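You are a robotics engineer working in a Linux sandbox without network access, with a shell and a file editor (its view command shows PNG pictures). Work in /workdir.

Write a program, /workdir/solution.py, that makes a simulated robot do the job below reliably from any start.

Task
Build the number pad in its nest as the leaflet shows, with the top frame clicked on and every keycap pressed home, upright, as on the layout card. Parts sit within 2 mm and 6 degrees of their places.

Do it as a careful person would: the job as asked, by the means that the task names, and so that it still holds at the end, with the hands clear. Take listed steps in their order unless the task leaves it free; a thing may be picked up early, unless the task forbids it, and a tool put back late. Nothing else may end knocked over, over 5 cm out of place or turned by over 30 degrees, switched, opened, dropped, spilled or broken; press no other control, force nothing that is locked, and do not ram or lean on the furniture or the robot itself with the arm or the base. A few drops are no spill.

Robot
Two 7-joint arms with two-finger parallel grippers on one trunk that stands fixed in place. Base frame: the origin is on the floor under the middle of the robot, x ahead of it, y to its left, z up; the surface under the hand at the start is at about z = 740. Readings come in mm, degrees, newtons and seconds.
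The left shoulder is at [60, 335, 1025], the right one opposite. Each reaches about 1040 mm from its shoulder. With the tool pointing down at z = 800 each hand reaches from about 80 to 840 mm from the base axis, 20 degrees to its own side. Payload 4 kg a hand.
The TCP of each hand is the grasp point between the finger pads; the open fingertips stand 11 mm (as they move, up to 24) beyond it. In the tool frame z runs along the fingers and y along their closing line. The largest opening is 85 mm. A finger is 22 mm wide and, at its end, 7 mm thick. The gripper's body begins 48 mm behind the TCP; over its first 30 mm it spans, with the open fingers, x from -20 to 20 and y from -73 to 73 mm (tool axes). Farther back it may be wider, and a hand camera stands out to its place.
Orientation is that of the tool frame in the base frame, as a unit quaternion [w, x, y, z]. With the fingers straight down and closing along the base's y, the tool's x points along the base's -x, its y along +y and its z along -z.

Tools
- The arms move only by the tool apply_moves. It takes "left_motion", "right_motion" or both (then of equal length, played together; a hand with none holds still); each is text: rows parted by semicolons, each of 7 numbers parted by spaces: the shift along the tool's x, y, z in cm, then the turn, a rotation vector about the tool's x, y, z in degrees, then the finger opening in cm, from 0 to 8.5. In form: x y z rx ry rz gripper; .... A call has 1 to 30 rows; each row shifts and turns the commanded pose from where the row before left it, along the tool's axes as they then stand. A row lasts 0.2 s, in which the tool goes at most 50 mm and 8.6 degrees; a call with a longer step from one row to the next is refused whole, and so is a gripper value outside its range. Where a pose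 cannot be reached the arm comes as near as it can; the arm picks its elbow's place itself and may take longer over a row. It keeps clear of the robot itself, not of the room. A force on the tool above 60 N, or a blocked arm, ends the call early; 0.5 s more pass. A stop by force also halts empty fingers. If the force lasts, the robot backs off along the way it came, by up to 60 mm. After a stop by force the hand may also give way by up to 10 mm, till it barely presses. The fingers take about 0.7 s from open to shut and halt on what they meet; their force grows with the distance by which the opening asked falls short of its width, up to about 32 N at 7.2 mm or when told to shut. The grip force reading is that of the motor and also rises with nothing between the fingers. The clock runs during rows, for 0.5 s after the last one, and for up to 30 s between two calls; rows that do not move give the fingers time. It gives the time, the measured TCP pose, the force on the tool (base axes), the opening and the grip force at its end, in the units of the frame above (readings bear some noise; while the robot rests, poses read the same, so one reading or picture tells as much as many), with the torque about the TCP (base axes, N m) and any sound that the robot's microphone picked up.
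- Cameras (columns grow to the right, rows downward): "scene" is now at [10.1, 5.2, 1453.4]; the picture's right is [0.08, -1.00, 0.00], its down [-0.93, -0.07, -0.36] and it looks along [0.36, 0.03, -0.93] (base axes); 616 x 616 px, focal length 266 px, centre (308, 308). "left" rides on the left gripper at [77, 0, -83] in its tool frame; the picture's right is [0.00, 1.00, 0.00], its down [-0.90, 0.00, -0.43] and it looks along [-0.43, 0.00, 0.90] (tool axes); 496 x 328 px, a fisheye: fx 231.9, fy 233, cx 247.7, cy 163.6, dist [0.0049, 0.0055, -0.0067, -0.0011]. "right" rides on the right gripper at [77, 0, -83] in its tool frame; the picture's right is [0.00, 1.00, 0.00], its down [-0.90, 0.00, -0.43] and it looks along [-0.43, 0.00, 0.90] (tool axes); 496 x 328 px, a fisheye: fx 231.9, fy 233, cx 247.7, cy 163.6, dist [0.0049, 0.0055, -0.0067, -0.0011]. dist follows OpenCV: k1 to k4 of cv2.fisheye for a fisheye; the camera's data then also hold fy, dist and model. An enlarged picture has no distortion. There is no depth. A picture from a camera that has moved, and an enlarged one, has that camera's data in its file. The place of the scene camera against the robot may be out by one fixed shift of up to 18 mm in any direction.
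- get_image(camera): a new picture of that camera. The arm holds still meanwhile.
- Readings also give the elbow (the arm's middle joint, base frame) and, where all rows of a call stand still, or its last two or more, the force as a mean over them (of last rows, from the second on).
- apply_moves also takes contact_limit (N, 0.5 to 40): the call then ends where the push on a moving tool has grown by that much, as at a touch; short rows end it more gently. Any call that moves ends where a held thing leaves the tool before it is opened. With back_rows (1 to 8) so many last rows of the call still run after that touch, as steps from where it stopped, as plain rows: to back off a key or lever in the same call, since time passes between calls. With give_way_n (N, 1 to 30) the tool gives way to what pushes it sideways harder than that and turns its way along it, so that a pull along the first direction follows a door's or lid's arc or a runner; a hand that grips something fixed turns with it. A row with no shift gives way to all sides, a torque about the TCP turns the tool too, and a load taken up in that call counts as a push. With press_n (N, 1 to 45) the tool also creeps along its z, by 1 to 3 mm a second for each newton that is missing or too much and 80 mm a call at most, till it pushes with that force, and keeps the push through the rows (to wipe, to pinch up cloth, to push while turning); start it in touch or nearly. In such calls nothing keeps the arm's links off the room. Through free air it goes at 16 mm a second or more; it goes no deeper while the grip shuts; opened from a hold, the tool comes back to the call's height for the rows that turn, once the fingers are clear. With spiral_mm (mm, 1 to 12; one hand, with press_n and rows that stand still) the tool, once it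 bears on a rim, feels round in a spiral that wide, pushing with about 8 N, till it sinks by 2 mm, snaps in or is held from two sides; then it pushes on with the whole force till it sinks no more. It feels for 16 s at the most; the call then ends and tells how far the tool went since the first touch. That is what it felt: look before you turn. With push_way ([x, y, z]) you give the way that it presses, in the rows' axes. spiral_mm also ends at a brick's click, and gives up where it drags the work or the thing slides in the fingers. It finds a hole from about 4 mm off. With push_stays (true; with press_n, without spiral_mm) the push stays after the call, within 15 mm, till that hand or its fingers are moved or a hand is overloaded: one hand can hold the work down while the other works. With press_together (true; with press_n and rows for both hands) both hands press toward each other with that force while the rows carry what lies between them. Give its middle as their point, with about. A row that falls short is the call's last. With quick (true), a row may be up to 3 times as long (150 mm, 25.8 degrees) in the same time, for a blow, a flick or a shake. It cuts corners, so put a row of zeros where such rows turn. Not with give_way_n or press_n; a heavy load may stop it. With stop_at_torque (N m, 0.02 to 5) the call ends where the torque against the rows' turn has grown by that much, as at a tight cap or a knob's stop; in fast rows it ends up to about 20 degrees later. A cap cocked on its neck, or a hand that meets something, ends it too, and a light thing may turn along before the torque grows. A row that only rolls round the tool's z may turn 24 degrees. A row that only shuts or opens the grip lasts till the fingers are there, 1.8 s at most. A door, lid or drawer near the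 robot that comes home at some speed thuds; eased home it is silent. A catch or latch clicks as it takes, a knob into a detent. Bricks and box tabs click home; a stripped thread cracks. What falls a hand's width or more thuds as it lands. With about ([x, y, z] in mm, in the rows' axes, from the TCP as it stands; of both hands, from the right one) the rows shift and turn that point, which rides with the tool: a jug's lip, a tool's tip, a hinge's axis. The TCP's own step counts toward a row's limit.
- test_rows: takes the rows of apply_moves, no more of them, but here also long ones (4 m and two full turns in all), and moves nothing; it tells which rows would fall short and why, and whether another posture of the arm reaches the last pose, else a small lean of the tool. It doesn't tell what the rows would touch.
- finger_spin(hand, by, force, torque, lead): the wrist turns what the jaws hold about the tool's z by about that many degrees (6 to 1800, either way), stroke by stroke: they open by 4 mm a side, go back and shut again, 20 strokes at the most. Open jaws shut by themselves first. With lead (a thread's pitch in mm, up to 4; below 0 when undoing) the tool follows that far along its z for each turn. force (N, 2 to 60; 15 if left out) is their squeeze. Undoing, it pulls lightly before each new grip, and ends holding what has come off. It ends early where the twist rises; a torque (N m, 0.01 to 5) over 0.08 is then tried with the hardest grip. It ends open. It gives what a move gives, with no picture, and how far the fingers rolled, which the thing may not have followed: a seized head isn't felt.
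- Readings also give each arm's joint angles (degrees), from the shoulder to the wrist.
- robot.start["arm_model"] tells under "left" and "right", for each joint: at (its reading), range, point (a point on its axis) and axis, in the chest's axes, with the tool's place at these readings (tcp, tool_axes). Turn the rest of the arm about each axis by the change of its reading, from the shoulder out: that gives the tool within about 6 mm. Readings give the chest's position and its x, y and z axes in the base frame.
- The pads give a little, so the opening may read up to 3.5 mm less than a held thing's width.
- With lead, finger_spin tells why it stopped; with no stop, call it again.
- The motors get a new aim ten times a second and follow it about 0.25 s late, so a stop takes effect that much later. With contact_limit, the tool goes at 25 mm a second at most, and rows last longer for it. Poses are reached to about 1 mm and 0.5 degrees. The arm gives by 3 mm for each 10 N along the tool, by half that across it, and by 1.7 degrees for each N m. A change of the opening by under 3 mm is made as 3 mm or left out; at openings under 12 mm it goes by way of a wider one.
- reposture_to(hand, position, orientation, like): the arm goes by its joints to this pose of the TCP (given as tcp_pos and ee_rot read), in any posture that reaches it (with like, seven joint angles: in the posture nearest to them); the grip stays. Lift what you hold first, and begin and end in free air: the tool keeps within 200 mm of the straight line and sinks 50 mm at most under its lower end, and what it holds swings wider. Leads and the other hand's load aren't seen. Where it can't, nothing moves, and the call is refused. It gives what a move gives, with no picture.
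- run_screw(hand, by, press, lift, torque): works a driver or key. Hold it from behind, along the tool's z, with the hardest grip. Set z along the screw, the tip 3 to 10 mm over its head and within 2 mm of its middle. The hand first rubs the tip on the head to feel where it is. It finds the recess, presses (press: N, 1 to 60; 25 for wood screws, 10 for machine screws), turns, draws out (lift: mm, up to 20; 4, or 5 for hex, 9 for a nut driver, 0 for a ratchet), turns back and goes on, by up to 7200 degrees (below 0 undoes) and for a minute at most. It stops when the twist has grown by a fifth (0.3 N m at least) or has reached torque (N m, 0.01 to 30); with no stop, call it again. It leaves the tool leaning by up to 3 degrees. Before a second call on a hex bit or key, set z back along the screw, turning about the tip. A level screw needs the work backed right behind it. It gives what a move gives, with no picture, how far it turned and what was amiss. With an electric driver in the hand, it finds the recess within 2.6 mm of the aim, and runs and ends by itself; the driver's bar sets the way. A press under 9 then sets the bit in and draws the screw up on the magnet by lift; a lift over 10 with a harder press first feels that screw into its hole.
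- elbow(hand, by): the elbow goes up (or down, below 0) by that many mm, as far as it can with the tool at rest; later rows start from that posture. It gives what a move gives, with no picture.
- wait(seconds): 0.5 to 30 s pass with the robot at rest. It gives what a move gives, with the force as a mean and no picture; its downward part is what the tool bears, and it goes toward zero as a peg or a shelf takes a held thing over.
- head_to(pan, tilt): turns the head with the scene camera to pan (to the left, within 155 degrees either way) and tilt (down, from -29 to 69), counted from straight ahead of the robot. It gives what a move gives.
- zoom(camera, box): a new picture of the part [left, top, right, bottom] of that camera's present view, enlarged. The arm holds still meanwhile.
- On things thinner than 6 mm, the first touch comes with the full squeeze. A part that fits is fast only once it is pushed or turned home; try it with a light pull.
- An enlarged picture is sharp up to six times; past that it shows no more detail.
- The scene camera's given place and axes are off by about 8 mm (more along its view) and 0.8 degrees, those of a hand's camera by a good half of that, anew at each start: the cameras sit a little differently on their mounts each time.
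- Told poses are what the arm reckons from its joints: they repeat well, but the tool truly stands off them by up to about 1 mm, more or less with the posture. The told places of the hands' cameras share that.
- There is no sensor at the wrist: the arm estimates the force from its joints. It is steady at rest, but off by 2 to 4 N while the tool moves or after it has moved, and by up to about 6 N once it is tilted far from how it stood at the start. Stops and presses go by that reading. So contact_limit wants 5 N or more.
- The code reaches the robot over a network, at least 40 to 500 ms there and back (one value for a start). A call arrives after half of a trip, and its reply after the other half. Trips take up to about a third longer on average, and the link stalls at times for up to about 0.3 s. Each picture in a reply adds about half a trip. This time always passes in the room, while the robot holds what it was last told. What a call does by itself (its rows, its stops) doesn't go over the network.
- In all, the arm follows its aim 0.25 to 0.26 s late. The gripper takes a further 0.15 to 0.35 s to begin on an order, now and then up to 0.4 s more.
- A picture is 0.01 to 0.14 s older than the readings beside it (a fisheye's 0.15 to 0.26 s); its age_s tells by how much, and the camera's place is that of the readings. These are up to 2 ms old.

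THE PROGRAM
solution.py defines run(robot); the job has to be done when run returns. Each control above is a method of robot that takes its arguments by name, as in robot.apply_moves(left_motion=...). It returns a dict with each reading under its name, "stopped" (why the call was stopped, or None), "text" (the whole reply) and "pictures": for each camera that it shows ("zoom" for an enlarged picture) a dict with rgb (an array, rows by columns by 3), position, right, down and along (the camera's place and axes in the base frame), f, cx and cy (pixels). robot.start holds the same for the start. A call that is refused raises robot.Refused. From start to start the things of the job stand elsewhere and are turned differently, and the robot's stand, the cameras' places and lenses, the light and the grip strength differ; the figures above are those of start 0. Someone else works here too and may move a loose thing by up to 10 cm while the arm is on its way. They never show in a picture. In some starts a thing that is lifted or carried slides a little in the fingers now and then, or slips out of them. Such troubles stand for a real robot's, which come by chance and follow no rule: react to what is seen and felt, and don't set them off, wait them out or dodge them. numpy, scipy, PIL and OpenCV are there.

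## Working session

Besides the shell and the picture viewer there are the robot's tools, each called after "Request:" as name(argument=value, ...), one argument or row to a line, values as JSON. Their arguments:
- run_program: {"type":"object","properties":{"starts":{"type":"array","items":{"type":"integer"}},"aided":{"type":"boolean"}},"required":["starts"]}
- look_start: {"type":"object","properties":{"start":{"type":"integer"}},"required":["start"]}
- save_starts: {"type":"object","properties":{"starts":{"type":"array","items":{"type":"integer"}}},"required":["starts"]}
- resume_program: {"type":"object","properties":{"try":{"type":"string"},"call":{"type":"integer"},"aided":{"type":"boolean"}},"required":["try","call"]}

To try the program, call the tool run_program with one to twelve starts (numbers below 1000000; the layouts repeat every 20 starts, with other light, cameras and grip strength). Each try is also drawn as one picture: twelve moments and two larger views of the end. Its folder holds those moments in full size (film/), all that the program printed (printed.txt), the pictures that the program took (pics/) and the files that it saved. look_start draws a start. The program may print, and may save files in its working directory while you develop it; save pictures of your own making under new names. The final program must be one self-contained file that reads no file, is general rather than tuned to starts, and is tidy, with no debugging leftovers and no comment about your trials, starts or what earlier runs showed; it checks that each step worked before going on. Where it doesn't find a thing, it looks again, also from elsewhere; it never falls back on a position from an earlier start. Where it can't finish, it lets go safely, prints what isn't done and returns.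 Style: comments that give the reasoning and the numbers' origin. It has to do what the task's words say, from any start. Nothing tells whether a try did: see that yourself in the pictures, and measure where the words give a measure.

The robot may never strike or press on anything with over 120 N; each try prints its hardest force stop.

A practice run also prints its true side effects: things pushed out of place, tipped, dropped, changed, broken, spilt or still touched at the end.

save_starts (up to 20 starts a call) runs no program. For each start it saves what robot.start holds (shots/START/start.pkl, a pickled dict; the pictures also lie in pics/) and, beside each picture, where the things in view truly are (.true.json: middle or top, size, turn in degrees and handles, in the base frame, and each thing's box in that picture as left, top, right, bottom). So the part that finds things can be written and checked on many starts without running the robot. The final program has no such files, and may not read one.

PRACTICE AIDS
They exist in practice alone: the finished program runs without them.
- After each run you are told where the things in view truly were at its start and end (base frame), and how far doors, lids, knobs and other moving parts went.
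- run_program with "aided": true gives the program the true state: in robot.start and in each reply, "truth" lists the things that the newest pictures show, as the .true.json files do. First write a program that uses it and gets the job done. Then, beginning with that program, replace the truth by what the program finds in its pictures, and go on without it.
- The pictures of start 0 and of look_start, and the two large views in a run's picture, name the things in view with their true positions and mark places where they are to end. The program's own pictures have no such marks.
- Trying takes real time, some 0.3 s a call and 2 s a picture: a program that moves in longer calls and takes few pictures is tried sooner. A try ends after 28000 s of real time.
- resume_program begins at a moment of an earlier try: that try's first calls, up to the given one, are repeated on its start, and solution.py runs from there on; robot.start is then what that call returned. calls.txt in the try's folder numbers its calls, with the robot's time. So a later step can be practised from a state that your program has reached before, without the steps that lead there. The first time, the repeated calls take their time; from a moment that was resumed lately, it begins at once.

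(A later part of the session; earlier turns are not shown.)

```bash
cd /workdir && cat src/00_head.py src/10_geometry.py src/30_vision.py
```

```text
"""Builds the number pad in its nest: membrane, dome sheet, top frame, then the keycaps by rows.

The scene camera finds the parts and reads the keycaps. Each hand camera is calibrated on the
nest and then does the fine work: it measures a part before the grip, measures it again in the
fingers together with its target, and checks it once it is in place.
"""
import re
from collections import Counter, namedtuple
from contextlib import contextmanager
from functools import cache, partial
from itertools import chain, product

import cv2
import numpy as np
from scipy.optimize import least_squares
from scipy.spatial.transform import Rotation

TABLE_Z = 740.0      # as the task gives it; each hand measures it again by touch


# ------------------------------------------------------------------ geometry
# Poses are 4 x 4 matrices in the base frame, in mm; angles are in degrees.

def pose(position=(0, 0, 0), rotation=np.eye(3)):
    T = np.eye(4)
    T[:3, :3], T[:3, 3] = rotation, position
    return T


def turn(axis, angle):
    """Rotation matrix about 'x', 'y' or 'z'."""
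    return Rotation.from_euler(axis, angle, degrees=True).as_matrix()


def flat(x, y, z, yaw=0.0):
    return pose((x, y, z), turn('z', yaw))


def nudge(step):
    """The pose of a shift (mm) and a rotation vector (degrees), six numbers."""
    return pose(step[:3], Rotation.from_rotvec(step[3:], degrees=True).as_matrix())


def apply(T, points):
    return np.asarray(points, float) @ T[:3, :3].T + T[:3, 3]


def raised(T, height):
    return pose((0, 0, height)) @ T


def rotvec(R):
    return Rotation.from_matrix(R[:3, :3]).as_rotvec(degrees=True)


def step_of(T):
    """The six numbers that `nudge` makes this pose from."""
    return np.r_[T[:3, 3], rotvec(T)]


def yaw_of(T):
    return float(np.degrees(np.arctan2(T[1, 0], T[0, 0])))


def tilt_of(T):
    return float(np.degrees(np.arccos(np.clip(T[2, 2], -1, 1))))


def wrap(angle, period=360.0):
    return (angle + period / 2) % period - period / 2


def apart(A, B):
    """Horizontal distance between two poses."""
    return float(np.linalg.norm(A[:2, 3] - B[:2, 3]))


# Fingers straight down, closing along y, the hand camera on the -x side.
DOWN = pose(rotation=np.diag([-1.0, 1.0, -1.0]))


def tip_reach(opening):
    """How far the fingertips stand beyond the TCP: they swing on an arc."""
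    return float(np.interp(opening, [0, 18, 30, 45, 57, 70, 85], [23.7, 24, 23.5, 21.8, 19.5, 16.1, 11]))


def tool_at(tips, opening):
    """Tool pose that puts the fingertips at the origin of `tips`, pointing along its -z."""
    return tips @ pose((0, 0, tip_reach(opening))) @ DOWN


# -------------------------------------------------------------------- vision
# Everything is found the same way: the edges of a small model are projected into a
# picture, slid over it for the best match, then fitted to a fraction of a pixel.

# Each edge is looked for in the tint that is higher on its inner side. Only steps in a
# tint count, never its level, so brightness and colour cast hardly matter.
TINTS = {
    'light': lambda r, g, b: (r + g + b) / 3,
    'dark': lambda r, g, b: -(r + g + b) / 3,
    'white': lambda r, g, b: np.minimum(r, np.minimum(g, b)),
    'red': lambda r, g, b: r - np.maximum(g, b),
    'green': lambda r, g, b: g - np.maximum(r, b),
    'blue': lambda r, g, b: b,
    'not red': lambda r, g, b: np.maximum(g, b) - r,
}
# Steps alone would let white on the teal mat pass for red, so a part must also show its own
# colour. These tests are ratios, with room for the cameras' casts; the orange nest fails them all.
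COLOURS = {
    'white': lambda r, g, b: np.maximum(r, np.maximum(g, b)) < 1.3 * np.minimum(r, np.minimum(g, b)),
    'red': lambda r, g, b: (r > 1.5 * b) & (r * b > 1.7 * g * g),
    'green': lambda r, g, b: g > 1.2 * np.maximum(r, b),
    'blue': lambda r, g, b: b > 1.04 * np.maximum(r, g),
}
FAINTEST_EDGE = 2.0      # grey levels a pixel; the cameras' grain stays under this


def sample(image, pixels):
    pixels = pixels.astype(np.float32)
    return cv2.remap(image, pixels[..., 0], pixels[..., 1], cv2.INTER_LINEAR, borderMode=cv2.BORDER_CONSTANT)


def camera_pose(data):
    return pose(data['position'], np.array([data['right'], data['down'], data['along']]).T)


class Picture:
    """An undistorted picture with its camera, and a mask of what isn't hidden in it."""

    def __init__(self, data, correction=np.eye(4)):
        self.rgb = data['rgb'].astype(np.float32)
        self.camera = correction @ camera_pose(data)
        self.f, self.centre = data['f'], np.array([data['cx'], data['cy']]) - 0.5
        self.clear = np.pad(np.ones(np.array(self.rgb.shape[:2]) - 8, np.uint8), 4)
        self.tints = {}

    def project(self, points):
        p = (points - self.camera[:3, 3]) @ self.camera[:3, :3]
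        return self.centre + self.f * p[..., :2] / np.maximum(p[..., 2:], 1.0)

    def onto(self, pixels, z):
        """Where the rays through these pixels meet the level z."""
        xy = (np.asarray(pixels, float) - self.centre) / self.f
        rays = np.concatenate([xy, np.ones_like(xy[..., :1])], -1) @ self.camera[:3, :3].T
        return self.camera[:3, 3] + rays * (z - self.camera[2, 3]) / rays[..., 2:]

    def scale(self, point):
        """Pixels a millimetre at that point."""
        return self.f / np.linalg.norm(point - self.camera[:3, 3])

    def tint(self, name):
        if name not in self.tints:
            self.tints[name] = TINTS[name](*cv2.split(cv2.GaussianBlur(self.rgb, (0, 0), 0.9)))
        return self.tints[name]

    def shows(self, colour, pixels):
        """Which of these pixels have that colour."""
        return COLOURS[colour](*cv2.split(sample(cv2.GaussianBlur(self.rgb, (0, 0), 0.9), pixels)))

    def hide(self, corners):
        """Mask the convex thing with these corners."""
        cv2.fillConvexPoly(self.clear, cv2.convexHull(self.project(corners).astype(np.int32)), 0)

    def grid(self, T, half, step):
        """Pixels of a square grid on the xy plane of T: rows along its x, columns along its y."""
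        ticks = np.arange(-half, half + step / 2, step)
        x, y = np.meshgrid(ticks, ticks, indexing='ij')
        return self.project(apply(T, np.stack([x, y, 0 * x], -1)))


def rectangle(length, width, z, x=0.0, y=0.0):
    """Corners, clockwise as seen from above."""
    return np.array([(x + a * length / 2, y + b * width / 2, z) for a, b in ((1, 1), (1, -1), (-1, -1), (-1, 1))])


def block(length, width, bottom, top, x=0.0, y=0.0):
    return np.vstack([rectangle(length, width, bottom, x, y), rectangle(length, width, top, x, y)])


def disc(diameter, z, x, y):
    angles = np.radians(np.arange(0, -360, -30))
    return np.c_[x + diameter / 2 * np.cos(angles), y + diameter / 2 * np.sin(angles), np.full(12, z)]


def round_about(ring, spacing):
    """Evenly spaced points on a closed polygon, and its direction at each."""
    sides = np.roll(ring, -1, 0) - ring
    lengths = np.linalg.norm(sides, axis=1)
    ends = np.cumsum(lengths)
    count = max(4, round(ends[-1] / spacing))
    way = (np.arange(count) + 0.5) * ends[-1] / count
    side = np.searchsorted(ends, way)
    directions = sides[side] / lengths[side, None]
    return ring[side] + directions * (way - ends[side] + lengths[side])[:, None], directions


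class Shape:
    """Convex solids, seen by their outlines, and flat marks on top; each has its tint."""

    def __init__(self, spacing, solids=(), marks=()):
        self.spacing, self.solids = spacing, solids
        self.marks = [(tint, *np.hstack([round_about(ring, spacing / 2) for ring in rings])) for tint, rings in marks]

    def edges(self, picture, T):
        """A list of (tint, points, their pixels, outward normals in the picture)."""
        found, outlines = list(self.marks), []
        for tint, corners in self.solids:
            pixels = picture.project(apply(T, corners)).astype(np.float32)
            hull = cv2.convexHull(pixels, returnPoints=False)[:, 0]
            outlines.append((tint, corners[hull], pixels[hull]))
        for tint, ring, _ in outlines:
            points, directions = round_about(ring, self.spacing)
            pixels = picture.project(apply(T, points))
            keep = np.ones(len(points), bool)
            for other_tint, other_ring, hull in outlines:
                if other_tint == tint and other_ring is not ring:
                    # Solids of one tint merge: no edge shows where they overlap.
                    sides, offsets = np.roll(hull, -1, 0) - hull, pixels[:, None] - hull
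                    keep &= (sides[:, 0] * offsets[..., 1] < sides[:, 1] * offsets[..., 0]).any(1)
            found.append((tint, points[keep], directions[keep]))
        edges = []
        for tint, points, directions in found:
            if len(points):
                pixels = picture.project(apply(T, points))
                along = picture.project(apply(T, points + 0.1 * directions)) - pixels
                edges.append((tint, points, pixels, along[:, ::-1] * [1, -1] / np.linalg.norm(along, axis=1)[:, None]))
        return edges


def search(picture, shape, poses, reach, step):
    """Slide each pose up to `reach` along x and y; returns (score 0..1, pose), best first.

    The work is done on a level plan of the picture, where sliding is a shift of an array.
    """
    centre = poses[0][:3, 3]
    edges = [shape.edges(picture, T) for T in poses]
    plans = [[(tint, picture.onto(pixels, centre[2]), picture.onto(pixels + normals[:, ::-1] * [-1, 1], centre[2]))
              for tint, _, pixels, normals in e] for e in edges]
    shifts = round(reach / step)
    cells = shifts + 2 + int(max(np.abs(p - centre).max() for e in plans for _, p, _ in e) / step)
    grid = picture.grid(pose(centre), cells * step, step)
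    blur = 0.6 * step * picture.scale(centre)
    clear = cv2.erode(sample(picture.clear, grid), np.ones((3, 3)))
    slopes, responses, results = {}, {}, []

    def response(tint, sector):
        """How much each cell looks like an edge that faces this one of 16 ways."""
        if tint not in slopes:
            plan = sample(cv2.GaussianBlur(picture.tint(tint), (0, 0), blur), grid)
            dx, dy = np.gradient(plan)
            # Strong edges count no more than fair ones, and edges askew count little.
            slopes[tint] = np.arctan2(-dy, -dx), clear * np.tanh(np.hypot(dx, dy) / (2.5 * FAINTEST_EDGE)) ** 2
        if (tint, sector) not in responses:
            way, strength = slopes[tint]
            responses[tint, sector] = (strength * np.maximum(np.cos(way - sector * np.pi / 8), 0) ** 6).astype(np.float32)
        return responses[tint, sector]

    for T, plan_edges in zip(poses, plans):
        total, count = np.zeros((2 * shifts + 1,) * 2, np.float32), 0
        for tint, points, ahead in plan_edges:
            along = ahead - points
            sectors = np.round(np.arctan2(along[:, 0], -along[:, 1]) * 8 / np.pi).astype(int) % 16
            corners = np.round((points - centre)[:, :2] / step).astype(int) + cells - shifts
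            for sector, (i, j) in zip(sectors, corners):
                total += response(tint, sector)[i:i + len(total), j:j + len(total)]
            count += len(points)
        best = np.array(np.unravel_index(total.argmax(), total.shape))
        results.append((total.max() / count, pose((*(best - shifts) * step, 0)) @ T))
    return sorted(results, key=lambda result: -result[0])


def match_edges(picture, shape, T, reach):
    """Model points that have an edge within `reach` mm, with that edge's pixel and normal;
    and the number of points that were in sight."""
    span = int(reach * picture.scale(T[:3, 3])) + 2
    offsets = np.arange(-span, span + 1)
    matches, in_sight = [], 0
    for tint, points, pixels, normals in shape.edges(picture, T):
        lines = pixels[:, None] + offsets[:, None] * normals[:, None]
        profile = sample(picture.tint(tint), lines)
        fall = (profile[:, :-2] - profile[:, 2:]) / 2
        before, peak, after = fall[:, :-2], fall[:, 1:-1], fall[:, 2:]
        # Of several edges the strongest wins, with a lean toward the nearest.
        merit = peak * (peak >= before) * (peak > after) / (1 + (offsets[2:-2] / span) ** 2)
        row, k = np.arange(len(points)), merit.argmax(1)
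        before, peak, after = before[row, k], peak[row, k], after[row, k]
        offset = offsets[2:-2][k] + (after - before) / np.maximum(2 * (2 * peak - before - after), 1e-3)
        seen = sample(picture.clear, lines).all(1)
        good = seen & (merit[row, k] > FAINTEST_EDGE)
        matches.append(np.c_[points, pixels + offset[:, None] * normals, normals][good])
        in_sight += seen.sum()
    return np.vstack(matches), in_sight


def fit(picture, shape, T, doubt, reaches=(2.0, 1.0, 0.6), prior=None, axes=np.eye(3)):
    """Fit the pose to the picture's edges; returns it and the share of edges in sight that agree.

    `doubt` tells how far it may lie from `prior`: mm along and degrees about the three `axes`.
    """
    prior = T if prior is None else prior
    doubt = np.array(doubt, float) + 1e-4
    x = np.r_[(T - prior)[:3, 3] @ axes, rotvec(T[:3, :3] @ prior[:3, :3].T) @ axes]
    scale = picture.scale(T[:3, 3])

    def moved(x):
        return pose(prior[:3, 3] + axes @ x[:3], axes @ nudge(x)[:3, :3] @ axes.T @ prior[:3, :3])

    def misses(x):
        return ((picture.project(apply(moved(x), matches[:, :3])) - matches[:, 3:5]) * matches[:, 5:]).sum(1) / scale

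    for reach in reaches:
        matches, in_sight = match_edges(picture, shape, moved(x), reach)
        if len(matches) < 12:
            return moved(x), 0.0
        for _ in range(4):
            miss = misses(x)
            J = np.array([(misses(x + d) - miss) / 0.01 for d in 0.01 * np.eye(6)]).T
            # Stray edges fade out. Neighbouring points share their errors, so all of them
            # together count as some 25 readings good to half a pixel.
            weights = 25 / len(miss) * (2 * scale) ** 2 / (1 + (miss / (reach / 3)) ** 2) ** 2
            x = x - np.linalg.solve(J.T * weights @ J + np.diag(doubt ** -2), J.T * weights @ miss + x / doubt ** 2)
    return moved(x), float(np.sum(np.abs(misses(x)) < 0.2 + 0.6 / scale) / in_sight)
```

```bash
cd /workdir && cat src/40_parts.py src/50_robot.py
```

```text
# --------------------------------------------------------------------- parts
# Sizes are measured in the hand cameras' pictures. In each part's frame x points to the end
# with the pins, which is the top of the keypad, and z up.

# Keys as printed on the layout card, in the leaflet's order: row by row from the pins' end.
KEYS = ['7', '8', '9', '4', '5', '6', '1', '2', '3', '0', 'DEL', 'ENT']
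HOLES = {name: (21.0 - 19 * (i // 3), 19.0 - 19 * (i % 3)) for i, name in enumerate(KEYS)}

# Heights over the table: the nest's plate, the case's floor, rim and pins, the finished pad's
# frame and keys, and the pedestals of the parts rest.
PLATE, FLOOR, RIM, PINS, FRAME_TOP, KEY_TOP, PEDESTAL = 8.0, 15.0, 21.7, 28.0, 30.0, 41.0, 17.0

# The nest's frame lies on the table under the plate. The plate is 140 x 120 with bevelled edges.
PLATE_SOLID = ('red', block(139.2, 119.2, 0, PLATE))
NEST = Shape(4, [PLATE_SOLID])
CONTACTS = Shape(2, marks=[('light', [rectangle(9.5, 1.7, FLOOR, 40.8, 3.05 * i) for i in range(-3, 4)])])
BOLT_TABS = [block(26, 26, 0, 12, 0, y) for y in (-71, 71)]

# A layer's frame lies in the middle of its underside. `squeeze` is how far the opening asked
# falls short of its width. `tips` is the fingertips' height over the underside, as meant and at the most.
Layer = namedtuple('Layer', 'name colour shape body width squeeze tips seat')
SHEET, FRAME = block(94, 57, 0, 1), block(100, 63, 0, 9)
MEMBRANE = Layer('green membrane', 'green', Shape(3, [('green', SHEET)], [
    ('white', [disc(6.3, 1, *hole) for hole in HOLES.values()]),
    ('dark', [disc(6, 1, 39.1, y) for y in (-19, 19)])]), SHEET, 57, 2.5, (-3.5, -1.5), FLOOR)
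DOME_SHEET = Layer('blue dome sheet', 'blue', Shape(3, [('blue', SHEET)], [
    ('dark', [disc(6, 1, 39.1, y) for y in (-19, 19)])]), SHEET, 57, 2.5, (-3.5, -1.5), FLOOR + 1)
TOP_FRAME = Layer('top frame', None, Shape(3, marks=[
    ('dark', [rectangle(8.2, 8.2, 9, *hole) for hole in HOLES.values()] + [disc(5.7, 9, 39.5, y) for y in (-19, 19)]),
    ('green', [disc(4.8, 9, 40.8, 0)])]), FRAME, 63, 8, (2, 6.5), FRAME_TOP - 9)
LAYERS = [MEMBRANE, DOME_SHEET, TOP_FRAME]

# A keycap's frame lies in the middle of its top: a tapered body on a square stem.
CAP_HEIGHT = 17.5
CAP_BODY = np.vstack([rectangle(15.15, 15.15, 0), rectangle(17.85, 17.85, -10.1)])
CAP_STEM = block(7, 7, -CAP_HEIGHT, -10.1)
CAP_CORNERS = np.vstack([CAP_BODY, CAP_STEM])
CAP_MIDDLE = np.array([0, 0, -5.2])
# It rests on its stem, on the edges of stem and skirt, on a side, or on its top.
UPRIGHT, LEANING, ON_SIDE, ON_TOP = 0, 48, 97, 180
CAP_TINTS = {name: {'DEL': 'red', 'ENT': 'green'}.get(name, 'white') for name in KEYS}
INK_TINTS = {'white': 'dark', 'red': 'white', 'green': 'white'}

# Outlines of the legends as right,up in tenths of a mm from the top's middle. All are underlined.
LEGENDS = {
    '0': '-6,-31 -17,-27 -26,-16 -29,-6 -30,19 -26,43 -19,52 -7,58 4,58 16,54 22,47 28,30 29,5 26,-12 20,-22 '
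         '9,-30 / 11,-11 14,20 10,38 4,45 -2,46 -7,44 -13,35 -15,6 -10,-15 -5,-18 3,-19',
    '1': '-25,-32 -28,-28 -26,-20 -11,-20 -5,-16 -6,40 -10,42 -24,33 -27,36 -26,44 -7,57 7,58 11,55 11,-15 14,-19 '
         '30,-20 32,-24 31,-31',
    '2': '-30,-30 -31,-20 -26,-11 10,24 13,31 11,41 3,46 -8,44 -14,34 -28,35 -27,44 -19,54 -8,58 3,59 16,56 26,48 '
         '29,32 26,21 -7,-10 -10,-16 29,-18 29,-31',
    '3': '-7,-31 -20,-27 -26,-22 -31,-11 -29,-7 -20,-6 -10,-16 1,-19 8,-17 13,-10 14,-2 8,5 -6,8 -10,11 -7,20 '
         '3,21 9,26 11,31 10,40 2,45 -6,45 -18,35 -27,35 -30,39 -22,52 -6,58 6,58 18,53 24,47 27,39 25,25 15,14 '
         '28,3 30,-3 28,-16 21,-26 4,-31',
    '4': '7,-29 7,-18 3,-13 -28,-13 -35,-9 -34,0 2,56 8,58 19,58 22,55 22,5 25,0 33,-2 35,-5 33,-12 23,-15 22,-29 '
         '18,-32 / -1,-1 6,2 7,33 5,36 0,34 -19,3 -17,0',
    '5': '0,-31 -13,-30 -25,-24 -30,-16 -29,-10 -18,-9 -7,-18 3,-18 10,-14 15,-5 12,8 3,16 -6,15 -16,10 -26,10 '
         '-29,13 -28,52 -24,58 22,59 25,55 23,48 -6,47 -13,42 -14,30 -11,26 7,28 15,26 26,18 29,11 29,-13 24,-21 '
         '15,-28',
    '6': '-7,-31 -18,-26 -28,-13 -31,0 -31,26 -26,42 -18,52 -3,58 14,56 22,50 26,42 25,39 14,37 6,44 -3,45 -10,39 '
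         '-14,31 -15,21 -13,18 -2,24 14,24 24,17 29,8 30,-5 26,-18 18,-27 7,-32 / 12,-11 13,3 7,12 -3,13 -12,7 '
         '-14,-4 -6,-18 2,-19',
    '7': '-17,-23 -11,0 13,43 -29,45 -31,56 -28,58 29,58 30,44 8,6 2,-12 0,-30 -2,-32 -16,-32',
    '8': '-10,-31 -21,-27 -28,-19 -31,-11 -29,5 -18,15 -29,29 -28,43 -22,52 -10,57 15,55 23,50 28,40 26,27 16,15 '
         '29,2 29,-15 20,-27 7,-31 / 11,29 11,40 5,46 -6,47 -13,38 -12,27 -4,20 4,21 / 13,-13 13,2 6,9 -6,9 -14,1 '
         '-15,-11 -8,-20 4,-21',
    '9': '-12,-31 -20,-27 -28,-14 -17,-10 -9,-17 2,-18 11,-8 12,6 9,7 -3,2 -17,3 -28,14 -31,27 -27,47 -20,55 '
         '-8,58 8,58 16,53 25,41 29,27 28,1 24,-14 12,-28 -2,-31 / 5,14 11,21 12,34 4,44 -5,46 -14,38 -15,24 '
         '-9,15 -1,12',
    'DEL': '-40,-9 -60,-7 -59,34 -38,35 -24,27 -21,8 -29,-5 / -31,7 -31,18 -37,26 -48,28 -51,24 -51,2 -48,-2 '
           '-40,-2 / -13,-8 -13,34 20,33 18,28 -4,26 -3,18 16,17 19,12 16,10 -3,9 -4,0 20,-2 20,-9 / 30,-8 30,34 '
           '38,33 39,0 59,-2 62,-4 60,-9',
    'ENT': '-60,-7 -59,35 -26,34 -27,28 -50,27 -49,18 -29,17 -27,12 -31,10 -48,10 -51,2 -48,-1 -26,-2 -26,-8 / '
           '40,-7 40,25 27,29 28,35 60,35 63,33 61,28 50,26 47,-8 / 8,-6 -7,19 -9,-7 -17,-7 -16,35 -5,34 11,7 '
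           '13,33 20,34 19,-9',
}


def legend_rings(name):
    rings = [np.array([corner.split(',') for corner in ring.split()], float) / 9.95 for ring in LEGENDS[name].split('/')]
    return [np.c_[ring[:, 1], -ring[:, 0], np.zeros(len(ring))] for ring in rings] + [rectangle(1.1, 6.2, 0, -5.5)]


@cache
def cap_shape(tint, name=None):
    marks = [(INK_TINTS[tint], legend_rings(name))] if name else []
    return Shape(1.2, [(tint, CAP_BODY), (tint, CAP_STEM)], marks)


@cache
def pad_shape(seated):
    """The pad with these keys in. Their legends take over from the holes and edges that they hide."""
    marks = [('dark', [rectangle(8.2, 8.2, FRAME_TOP, *HOLES[name])]) for name in KEYS if name not in seated]
    marks += [(INK_TINTS[CAP_TINTS[name]], [ring + (*HOLES[name], KEY_TOP) for ring in legend_rings(name)])
              for name in seated]
    return Shape(3, [PLATE_SOLID], marks)


@cache
def legend_image(name):
    """The legend on a grid of 0.25 mm that reaches 6.5 mm from the middle, slightly blurred."""
    fine = np.zeros((265, 265), np.uint8)
    cv2.fillPoly(fine, [np.round(132 + 20 * ring[:, 1::-1]).astype(np.int32) for ring in legend_rings(name)], 255)
    return cv2.GaussianBlur(fine.astype(np.float32), (0, 0), 7)[2::5, 2::5]


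def legend_match(picture, T, name, slack=0.75):
    """Correlation of this legend with the top of a cap within `slack` mm of T."""
    top = sample(picture.tint(INK_TINTS[CAP_TINTS[name]]), picture.grid(T, 6.5 + slack, 0.25))
    return float(cv2.matchTemplate(top, legend_image(name), cv2.TM_CCOEFF_NORMED).max())


def resting(point, R):
    """A cap, turned by R, that rests on the level of `point` with its middle over it."""
    return pose(point - np.r_[(R @ CAP_MIDDLE)[:2], (CAP_CORNERS @ R.T)[:, 2].min()], R)


class Cap(namedtuple('Cap', 'name tint tilt pose score')):
    """A loose keycap as seen. Only an upright one has a name, and its pose then reads upright.
    One that fits no resting pose, as when it leans on something, has no tilt and a rough place."""

    @property
    def middle(self):
        return apply(self.pose, CAP_MIDDLE)

    @property
    def level(self):
        return apply(self.pose, CAP_CORNERS)[:, 2].min()

    def distance(self, point):
        return float(np.linalg.norm(self.middle[:2] - point[:2]))

    def rivals(self, other):
        """Whether the two are accounts of one cap."""
        return self.distance(other.middle) < 14 or self.name is not None and self.name == other.name


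def blobs(picture, centre, radius, tint):
    """(pixel, strength 0..1) of the cap-sized patches of this colour within `radius` of `centre`."""
    grid = picture.grid(raised(pose(centre), 12), radius, 1.0)
    plan = np.clip(sample(picture.tint(tint) * picture.clear, grid), 0, 255) * picture.shows(tint, grid)
    # A cap stands out from its surroundings, which the median gives.
    around = cv2.medianBlur(plan.astype(np.uint8), 51)
    if tint == 'white':
        # It is twice as bright as the picture at large, or more; the grey frame 1.4 times at most.
        excess = np.clip((plan / np.maximum(around, np.median(picture.tint(tint)) + 1) - 1.35) / 0.5, 0, 1)
    else:
        excess = np.clip((plan - around) / 35, 0, 1)
    strength = cv2.GaussianBlur(excess, (0, 0), 5)
    for i, j in np.argwhere((strength == cv2.dilate(strength, np.ones((15, 15)))) & (strength > 0.25)):
        patch = np.s_[max(i - 12, 0):i + 13, max(j - 12, 0):j + 13]
        yield np.tensordot(excess[patch], grid[patch]) / excess[patch].sum(), strength[i, j]


def identify_cap(picture, tint, pixel, level, level_doubt):
    """The best account of the blob at this pixel as a cap at rest. Its size tells its level.

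    A sharp outline scores 0.7 to 0.95, and a clear legend adds up to 0.3.
    """
    shape, doubt = cap_shape(tint), [2 + level_doubt, 2 + level_doubt, level_doubt, 0, 0, 6]
    best = Cap(None, tint, None, resting(picture.onto(pixel, level + 11) - [0, 0, 11], np.eye(3)), 0.0)
    for tilt in (UPRIGHT, LEANING, ON_SIDE, ON_TOP):
        height = 9 if tilt > LEANING else 12
        point = picture.onto(pixel, level + height) - [0, 0, height]
        yaws = range(0, 360 if tilt in (LEANING, ON_SIDE) else 90, 9)
        score, T = search(picture, shape, [resting(point, turn('z', yaw) @ turn('y', tilt)) for yaw in yaws], 6, 0.6)[0]
        if score < 0.3:
            continue
        T, agreement = fit(picture, shape, T, doubt, (1.5, 0.8, 0.6))
        name, sight = None, picture.camera[:3, 3] - T[:3, 3]
        if T[:3, 2] @ sight > 0.45 * np.linalg.norm(sight):
            # The top faces the camera, so a legend has to show on it.
            match, key, quarter = max((legend_match(picture, T @ flat(0, 0, 0, quarter), key), key, quarter)
                                      for key in KEYS if CAP_TINTS[key] == tint for quarter in (0, 90, 180, 270))
            score += 2 * (match - 0.7)
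            if tilt == UPRIGHT and match > 0.7:
                name, T = key, fit(picture, cap_shape(tint, key), T @ flat(0, 0, 0, quarter), doubt, (0.6,))[0]
        if (score + agreement) / 2 > best.score:
            best = Cap(name, tint, tilt, T, (score + agreement) / 2)
    return best


def distinct(caps):
    """Of several accounts of one cap, keep the best."""
    kept = []
    for cap in sorted(caps, key=lambda cap: -cap.score):
        if not any(cap.rivals(other) for other in kept):
            kept.append(cap)
    return kept


# --------------------------------------------------------------------- robot

class Mishap(Exception):
    """A step went wrong in a way that another attempt may mend."""


class Camera:
    """Takes enlarged pictures of a place. `error` is its measured misplacement on its carrier."""

    def __init__(self, robot, name, data, carrier=np.eye(4)):
        self.robot, self.name, self.data = robot, name, data
        self.mount = np.linalg.inv(carrier) @ camera_pose(data)
        self.error = np.eye(4)

    def look(self, point, radius, carrier=np.eye(4)):
        p = apply(np.linalg.inv(carrier @ self.error @ self.mount), point)
        size, aside = np.array(self.data['rgb'].shape[1::-1]), np.hypot(*p[:2]) + 1e-6
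        if self.data.get('model') == 'fisheye':
            offset, half = np.arctan2(aside, p[2]), np.arctan(radius / np.linalg.norm(p))
        else:
            offset, half = aside / p[2], radius / p[2]
        # Enlarging more than six times shows no more detail.
        half = int(np.clip(self.data['f'] * half, size.max() / 12, size.min() / 2))
        middle = np.array([self.data['cx'], self.data['cy']]) + self.data['f'] * offset * p[:2] / aside
        column, row = np.clip(middle, half, size - half).astype(int).tolist()
        reply = self.robot.zoom(camera=self.name, box=[column - half, row - half, column + half, row + half])
        return Picture(reply['pictures']['zoom'], carrier @ self.error @ np.linalg.inv(carrier))


class Arm:
    """One arm: its readings, its camera, a joint model to plan with, and its moves."""

    ROW_MM, ROW_DEG = 48.0, 8.3      # just under the longest row allowed
    JOINT_MARGIN = np.array([8, 8, 8, 2, 8, 5, 10])

    def __init__(self, robot, side):
        self.robot, self.side, self.readings = robot, side, robot.start
        self.sign = 1 if side == 'left' else -1
        self.model = {k: np.array(v) for k, v in robot.start['arm_model'][side].items()}
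        self.chest = pose(robot.start['chest position'], np.array(robot.start['chest axes']).T)
        self.shoulder = apply(self.chest, self.model['point'][1])
        self.camera = Camera(robot, side, robot.start['pictures'][side], self.tool)
        self.aim, self.grip = self.tool, min(85.0, self.opening)      # as last commanded
        # Beside the work and above all of it, where the arm hides nothing from the scene camera.
        # Any nearer, the upper arm would stand upright, with two of its joints in line.
        self.parking = flat(400, self.sign * 450, TABLE_Z + 260, self.sign * 45) @ DOWN
        self.parked_joints = None
        # The nest as this arm reckons it; its z is the table's.
        self.nest = flat(0, 0, TABLE_Z)
        self.holding = False
        self.heard = ''

    @property
    def tool(self):
        w, x, y, z = self.readings[self.side + '_ee_rot']
        return pose(self.readings[self.side + '_tcp_pos'], Rotation.from_quat([x, y, z, w]).as_matrix())

    @property
    def opening(self):
        return self.readings[self.side + '_opening']

    @property
    def squeezes(self):
        """Whether the fingers, at rest and not shut, bear on something. Empty ones read no force."""
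        return self.readings[self.side + '_finger_force'] > 1.5

    @property
    def joints(self):
        return np.array(self.readings[self.side + '_joint angles'], float)

    @property
    def table(self):
        return self.nest[2, 3]

    def look(self, point, radius):
        """A picture of that place, with the fingers masked."""
        picture = self.camera.look(point, radius, self.tool)
        tip, gap = tip_reach(self.opening), self.opening / 2
        for side in (-1, 1):
            root = rectangle(23, 22, tip - 38, 0, side * (gap + 11))
            picture.hide(apply(self.tool, np.vstack([rectangle(23, 8, tip + 0.5, 0, side * (gap + 4)), root])))
            picture.hide(apply(self.tool, np.vstack([root * [1.5, 1, 1], rectangle(40, 75, -48, 0, side * 37)])))
        return picture

    # Planning

    def forward(self, q):
        """Tool pose, Jacobian (mm and radians) and elbow place at these joint angles."""
        T, points, axes = self.chest, [], []
        spins = Rotation.from_rotvec(self.model['axis'] * (q - self.model['at'])[:, None], degrees=True)
        for point, axis, R in zip(self.model['point'], self.model['axis'], spins.as_matrix()):
            points.append(apply(T, point))
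            axes.append(T[:3, :3] @ axis)
            T = T @ pose(point - R @ point, R)
        T = T @ pose(self.model['tcp'], self.model['tool_axes'].T)
        return T, np.hstack([np.cross(axes, T[:3, 3] - np.array(points)), axes]).T, points[3]

    def between(self, A, B, extra_turns=0, bow=0.0, row_mm=ROW_MM):
        """Poses, a row apart, from A to B. The roll may go the long way round, and the path
        may bow away from the shoulder, near which the elbow cannot fold far enough."""
        relative = Rotation.from_matrix(A[:3, :3].T @ B[:3, :3])
        quat = relative.as_quat()
        roll = wrap(np.degrees(2 * np.arctan2(quat[2], quat[3])))
        lean = rotvec(relative.as_matrix() @ turn('z', -roll))
        roll += 360 * extra_turns
        shift = B[:3, 3] - A[:3, 3]
        outward = (A[:3, 3] + shift / 2 - self.shoulder) * [1, 1, 0]
        outward *= bow / np.linalg.norm(outward)
        rows = max((np.linalg.norm(shift) + np.pi * bow) / row_mm, np.hypot(np.linalg.norm(lean), roll) / self.ROW_DEG)
        # Long moves start and end on a half step, which lets the arm settle sooner.
        steps = np.ones(int(rows) + 1) if rows < 1.5 else np.r_[0.5, np.ones(int(rows)), 0.5]
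        return [pose(A[:3, 3] + s * shift + np.sin(np.pi * s) * outward,
                     A[:3, :3] @ nudge(np.r_[0, 0, 0, s * lean])[:3, :3] @ turn('z', s * roll))
                for s in np.cumsum(steps) / steps.sum()]

    def follow(self, q, path):
        """Joint angles after the path, or None if it nears a joint's end or drops the elbow."""
        low, high = (self.model['range'] + self.JOINT_MARGIN[:, None] * [1, -1]).T
        low, high = np.minimum(low, q), np.maximum(high, q)
        weight = np.array([1, 1, 1, 300, 300, 300.0])
        for goal in path:
            for _ in range(8):
                T, J, elbow = self.forward(q)
                miss = weight * np.r_[goal[:3, 3] - T[:3, 3], np.radians(rotvec(goal[:3, :3] @ T[:3, :3].T))]
                if np.linalg.norm(miss) < 1:
                    break
                J = J * weight[:, None]
                q = np.clip(q + np.degrees(J.T @ np.linalg.solve(J @ J.T + 100 * np.eye(6), miss)), low, high)
            else:
                return None
            if elbow[2] < TABLE_Z + 250:
                return None
        return q

    def route(self, q, A, B, row_mm=ROW_MM):
        """(poses, joint angles at the end) of the shortest way from A to B, or None."""
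        for bow in (0, 90) if apart(A, B) > 100 else (0,):
            for path in sorted((self.between(A, B, turns, bow, row_mm) for turns in (0, -1, 1)), key=len)[:2]:
                end = self.follow(q, path[1::2] + path[-1:])
                if end is not None:
                    return path, end
        return None

    def effort(self, poses):
        """Rows needed to pass through these poses in turn; infinite if the arm cannot."""
        q, here, rows = self.joints, self.tool, 0
        for goal in poses:
            # Far over the middle, the wrist would come within 200 mm of the other, parked hand.
            over = -self.sign * apply(goal, (0, 0, -200))[1]
            way = self.route(q, here, goal) if over < 230 else None
            if way is None:
                return np.inf
            q, here, rows = way[1], goal, rows + len(way[0])
            # A nearly straight arm has little left for corrections.
            rows += max(0.0, 35 - q[3]) + max(0.0, over - 130) / 3
            # Near the trunk the arm swerves by itself, into postures that this model doesn't foresee.
            rows += 2 * max(0.0, 190 - np.hypot(*self.forward(q)[2][:2]))
        return rows

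    # Moving

    def move(self, goal=None, grip=None, row_mm=ROW_MM, still=0, **options):
        """Go to `goal`, then stand for `still` rows. Returns whether a touch ended the move."""
        self.grip = self.grip if grip is None else grip
        path = []
        if goal is not None:
            way = self.route(self.joints, self.aim, goal, row_mm)
            path = way[0] if way else self.between(self.aim, goal, row_mm=row_mm)
        steps = [step_of(np.linalg.inv(A) @ B) for A, B in zip([self.aim] + path, path)] + [np.zeros(6)] * still
        rows = [' '.join('%.4f' % v for v in (*step[:3] / 10, *step[3:], self.grip / 10)) for step in steps]
        for first in range(0, len(rows), 30):
            self.readings = self.robot.apply_moves(**{self.side + '_motion': ';'.join(rows[first:first + 30])}, **options)
            self.heard += ' '.join(re.findall(r'heard:.*', self.readings['text']))
            if stop := self.readings['stopped']:
                break
        # Rows count from the commanded pose, which isn't told. Each move misses it by some 0.4 mm
        # at random, so a small miss says little about it; one of 2 mm or degrees is taken in full.
        if stop or 'press_n' in options:
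            self.aim = self.tool
        elif goal is not None:
            miss = step_of(np.linalg.inv(goal) @ self.tool)
            self.aim = goal @ nudge(miss * np.clip(np.abs(miss) / 2, 0.25, 1))
        if stop and 'left the tool' in stop:
            # The move goes on; the caller then feels whether anything is still held.
            return self.move(goal, None, row_mm, still, **options)
        if stop and not options:
            raise Mishap(stop)
        return bool(stop)

    def go(self, goal, **options):
        """Move through free air and make sure that the tool arrives."""
        for _ in range(3):
            self.move(goal, **options)
            if np.abs(step_of(np.linalg.inv(goal) @ self.tool)).max() < 2.5:
                return
        raise Mishap('the %s arm fell short' % self.side)

    def lower(self, goal, row_mm=3.0):
        """Move slowly, ending at a touch. Returns how far above `goal` the tool stands."""
        self.move(goal, row_mm=row_mm, contact_limit=6)
        return self.tool[2, 3] - goal[2, 3]

    def set_grip(self, opening, holding=False, still=1):
        self.holding = holding
        self.move(grip=opening, still=still)

    def above(self, T):
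        """T raised to the height at which fingers and load pass over the finished pad."""
        return raised(T, max(0.0, self.table + 86 - T[2, 3]))

    def rise(self, **options):
        if self.tool[2, 3] < self.table + 80:
            self.move(self.above(self.aim), **options)

    def travel(self, goal, **options):
        """Up, across and down to `goal`."""
        if apart(self.tool, goal) > 10:
            self.rise()
            if self.route(self.joints, self.tool, self.above(goal)) is None:
                raise Mishap('the %s arm has no way there' % self.side)
            if goal[2, 3] < self.table + 80:
                self.move(self.above(goal))
        self.go(goal, **options)

    def park(self):
        if np.linalg.norm((self.tool - self.parking)[:3, 3]) > 10:
            self.rise()
            if self.route(self.joints, self.tool, self.parking) is None:
                self.reset_posture()
            else:
                self.move(self.parking)
        if self.parked_joints is None:
            self.parked_joints = self.joints

    def reset_posture(self):
        """Park by the joints, in the posture of the first parking: the elbow drifts over many moves."""
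        self.move(raised(self.tool, self.parking[2, 3] - self.tool[2, 3]))
        x, y, z, w = Rotation.from_matrix(self.parking[:3, :3]).as_quat().tolist()
        like = self.model['at'] if self.parked_joints is None else self.parked_joints
        self.readings = self.robot.reposture_to(hand=self.side, position=self.parking[:3, 3].tolist(),
                                                orientation=[w, x, y, z], like=like.tolist())
        self.aim = self.tool
```

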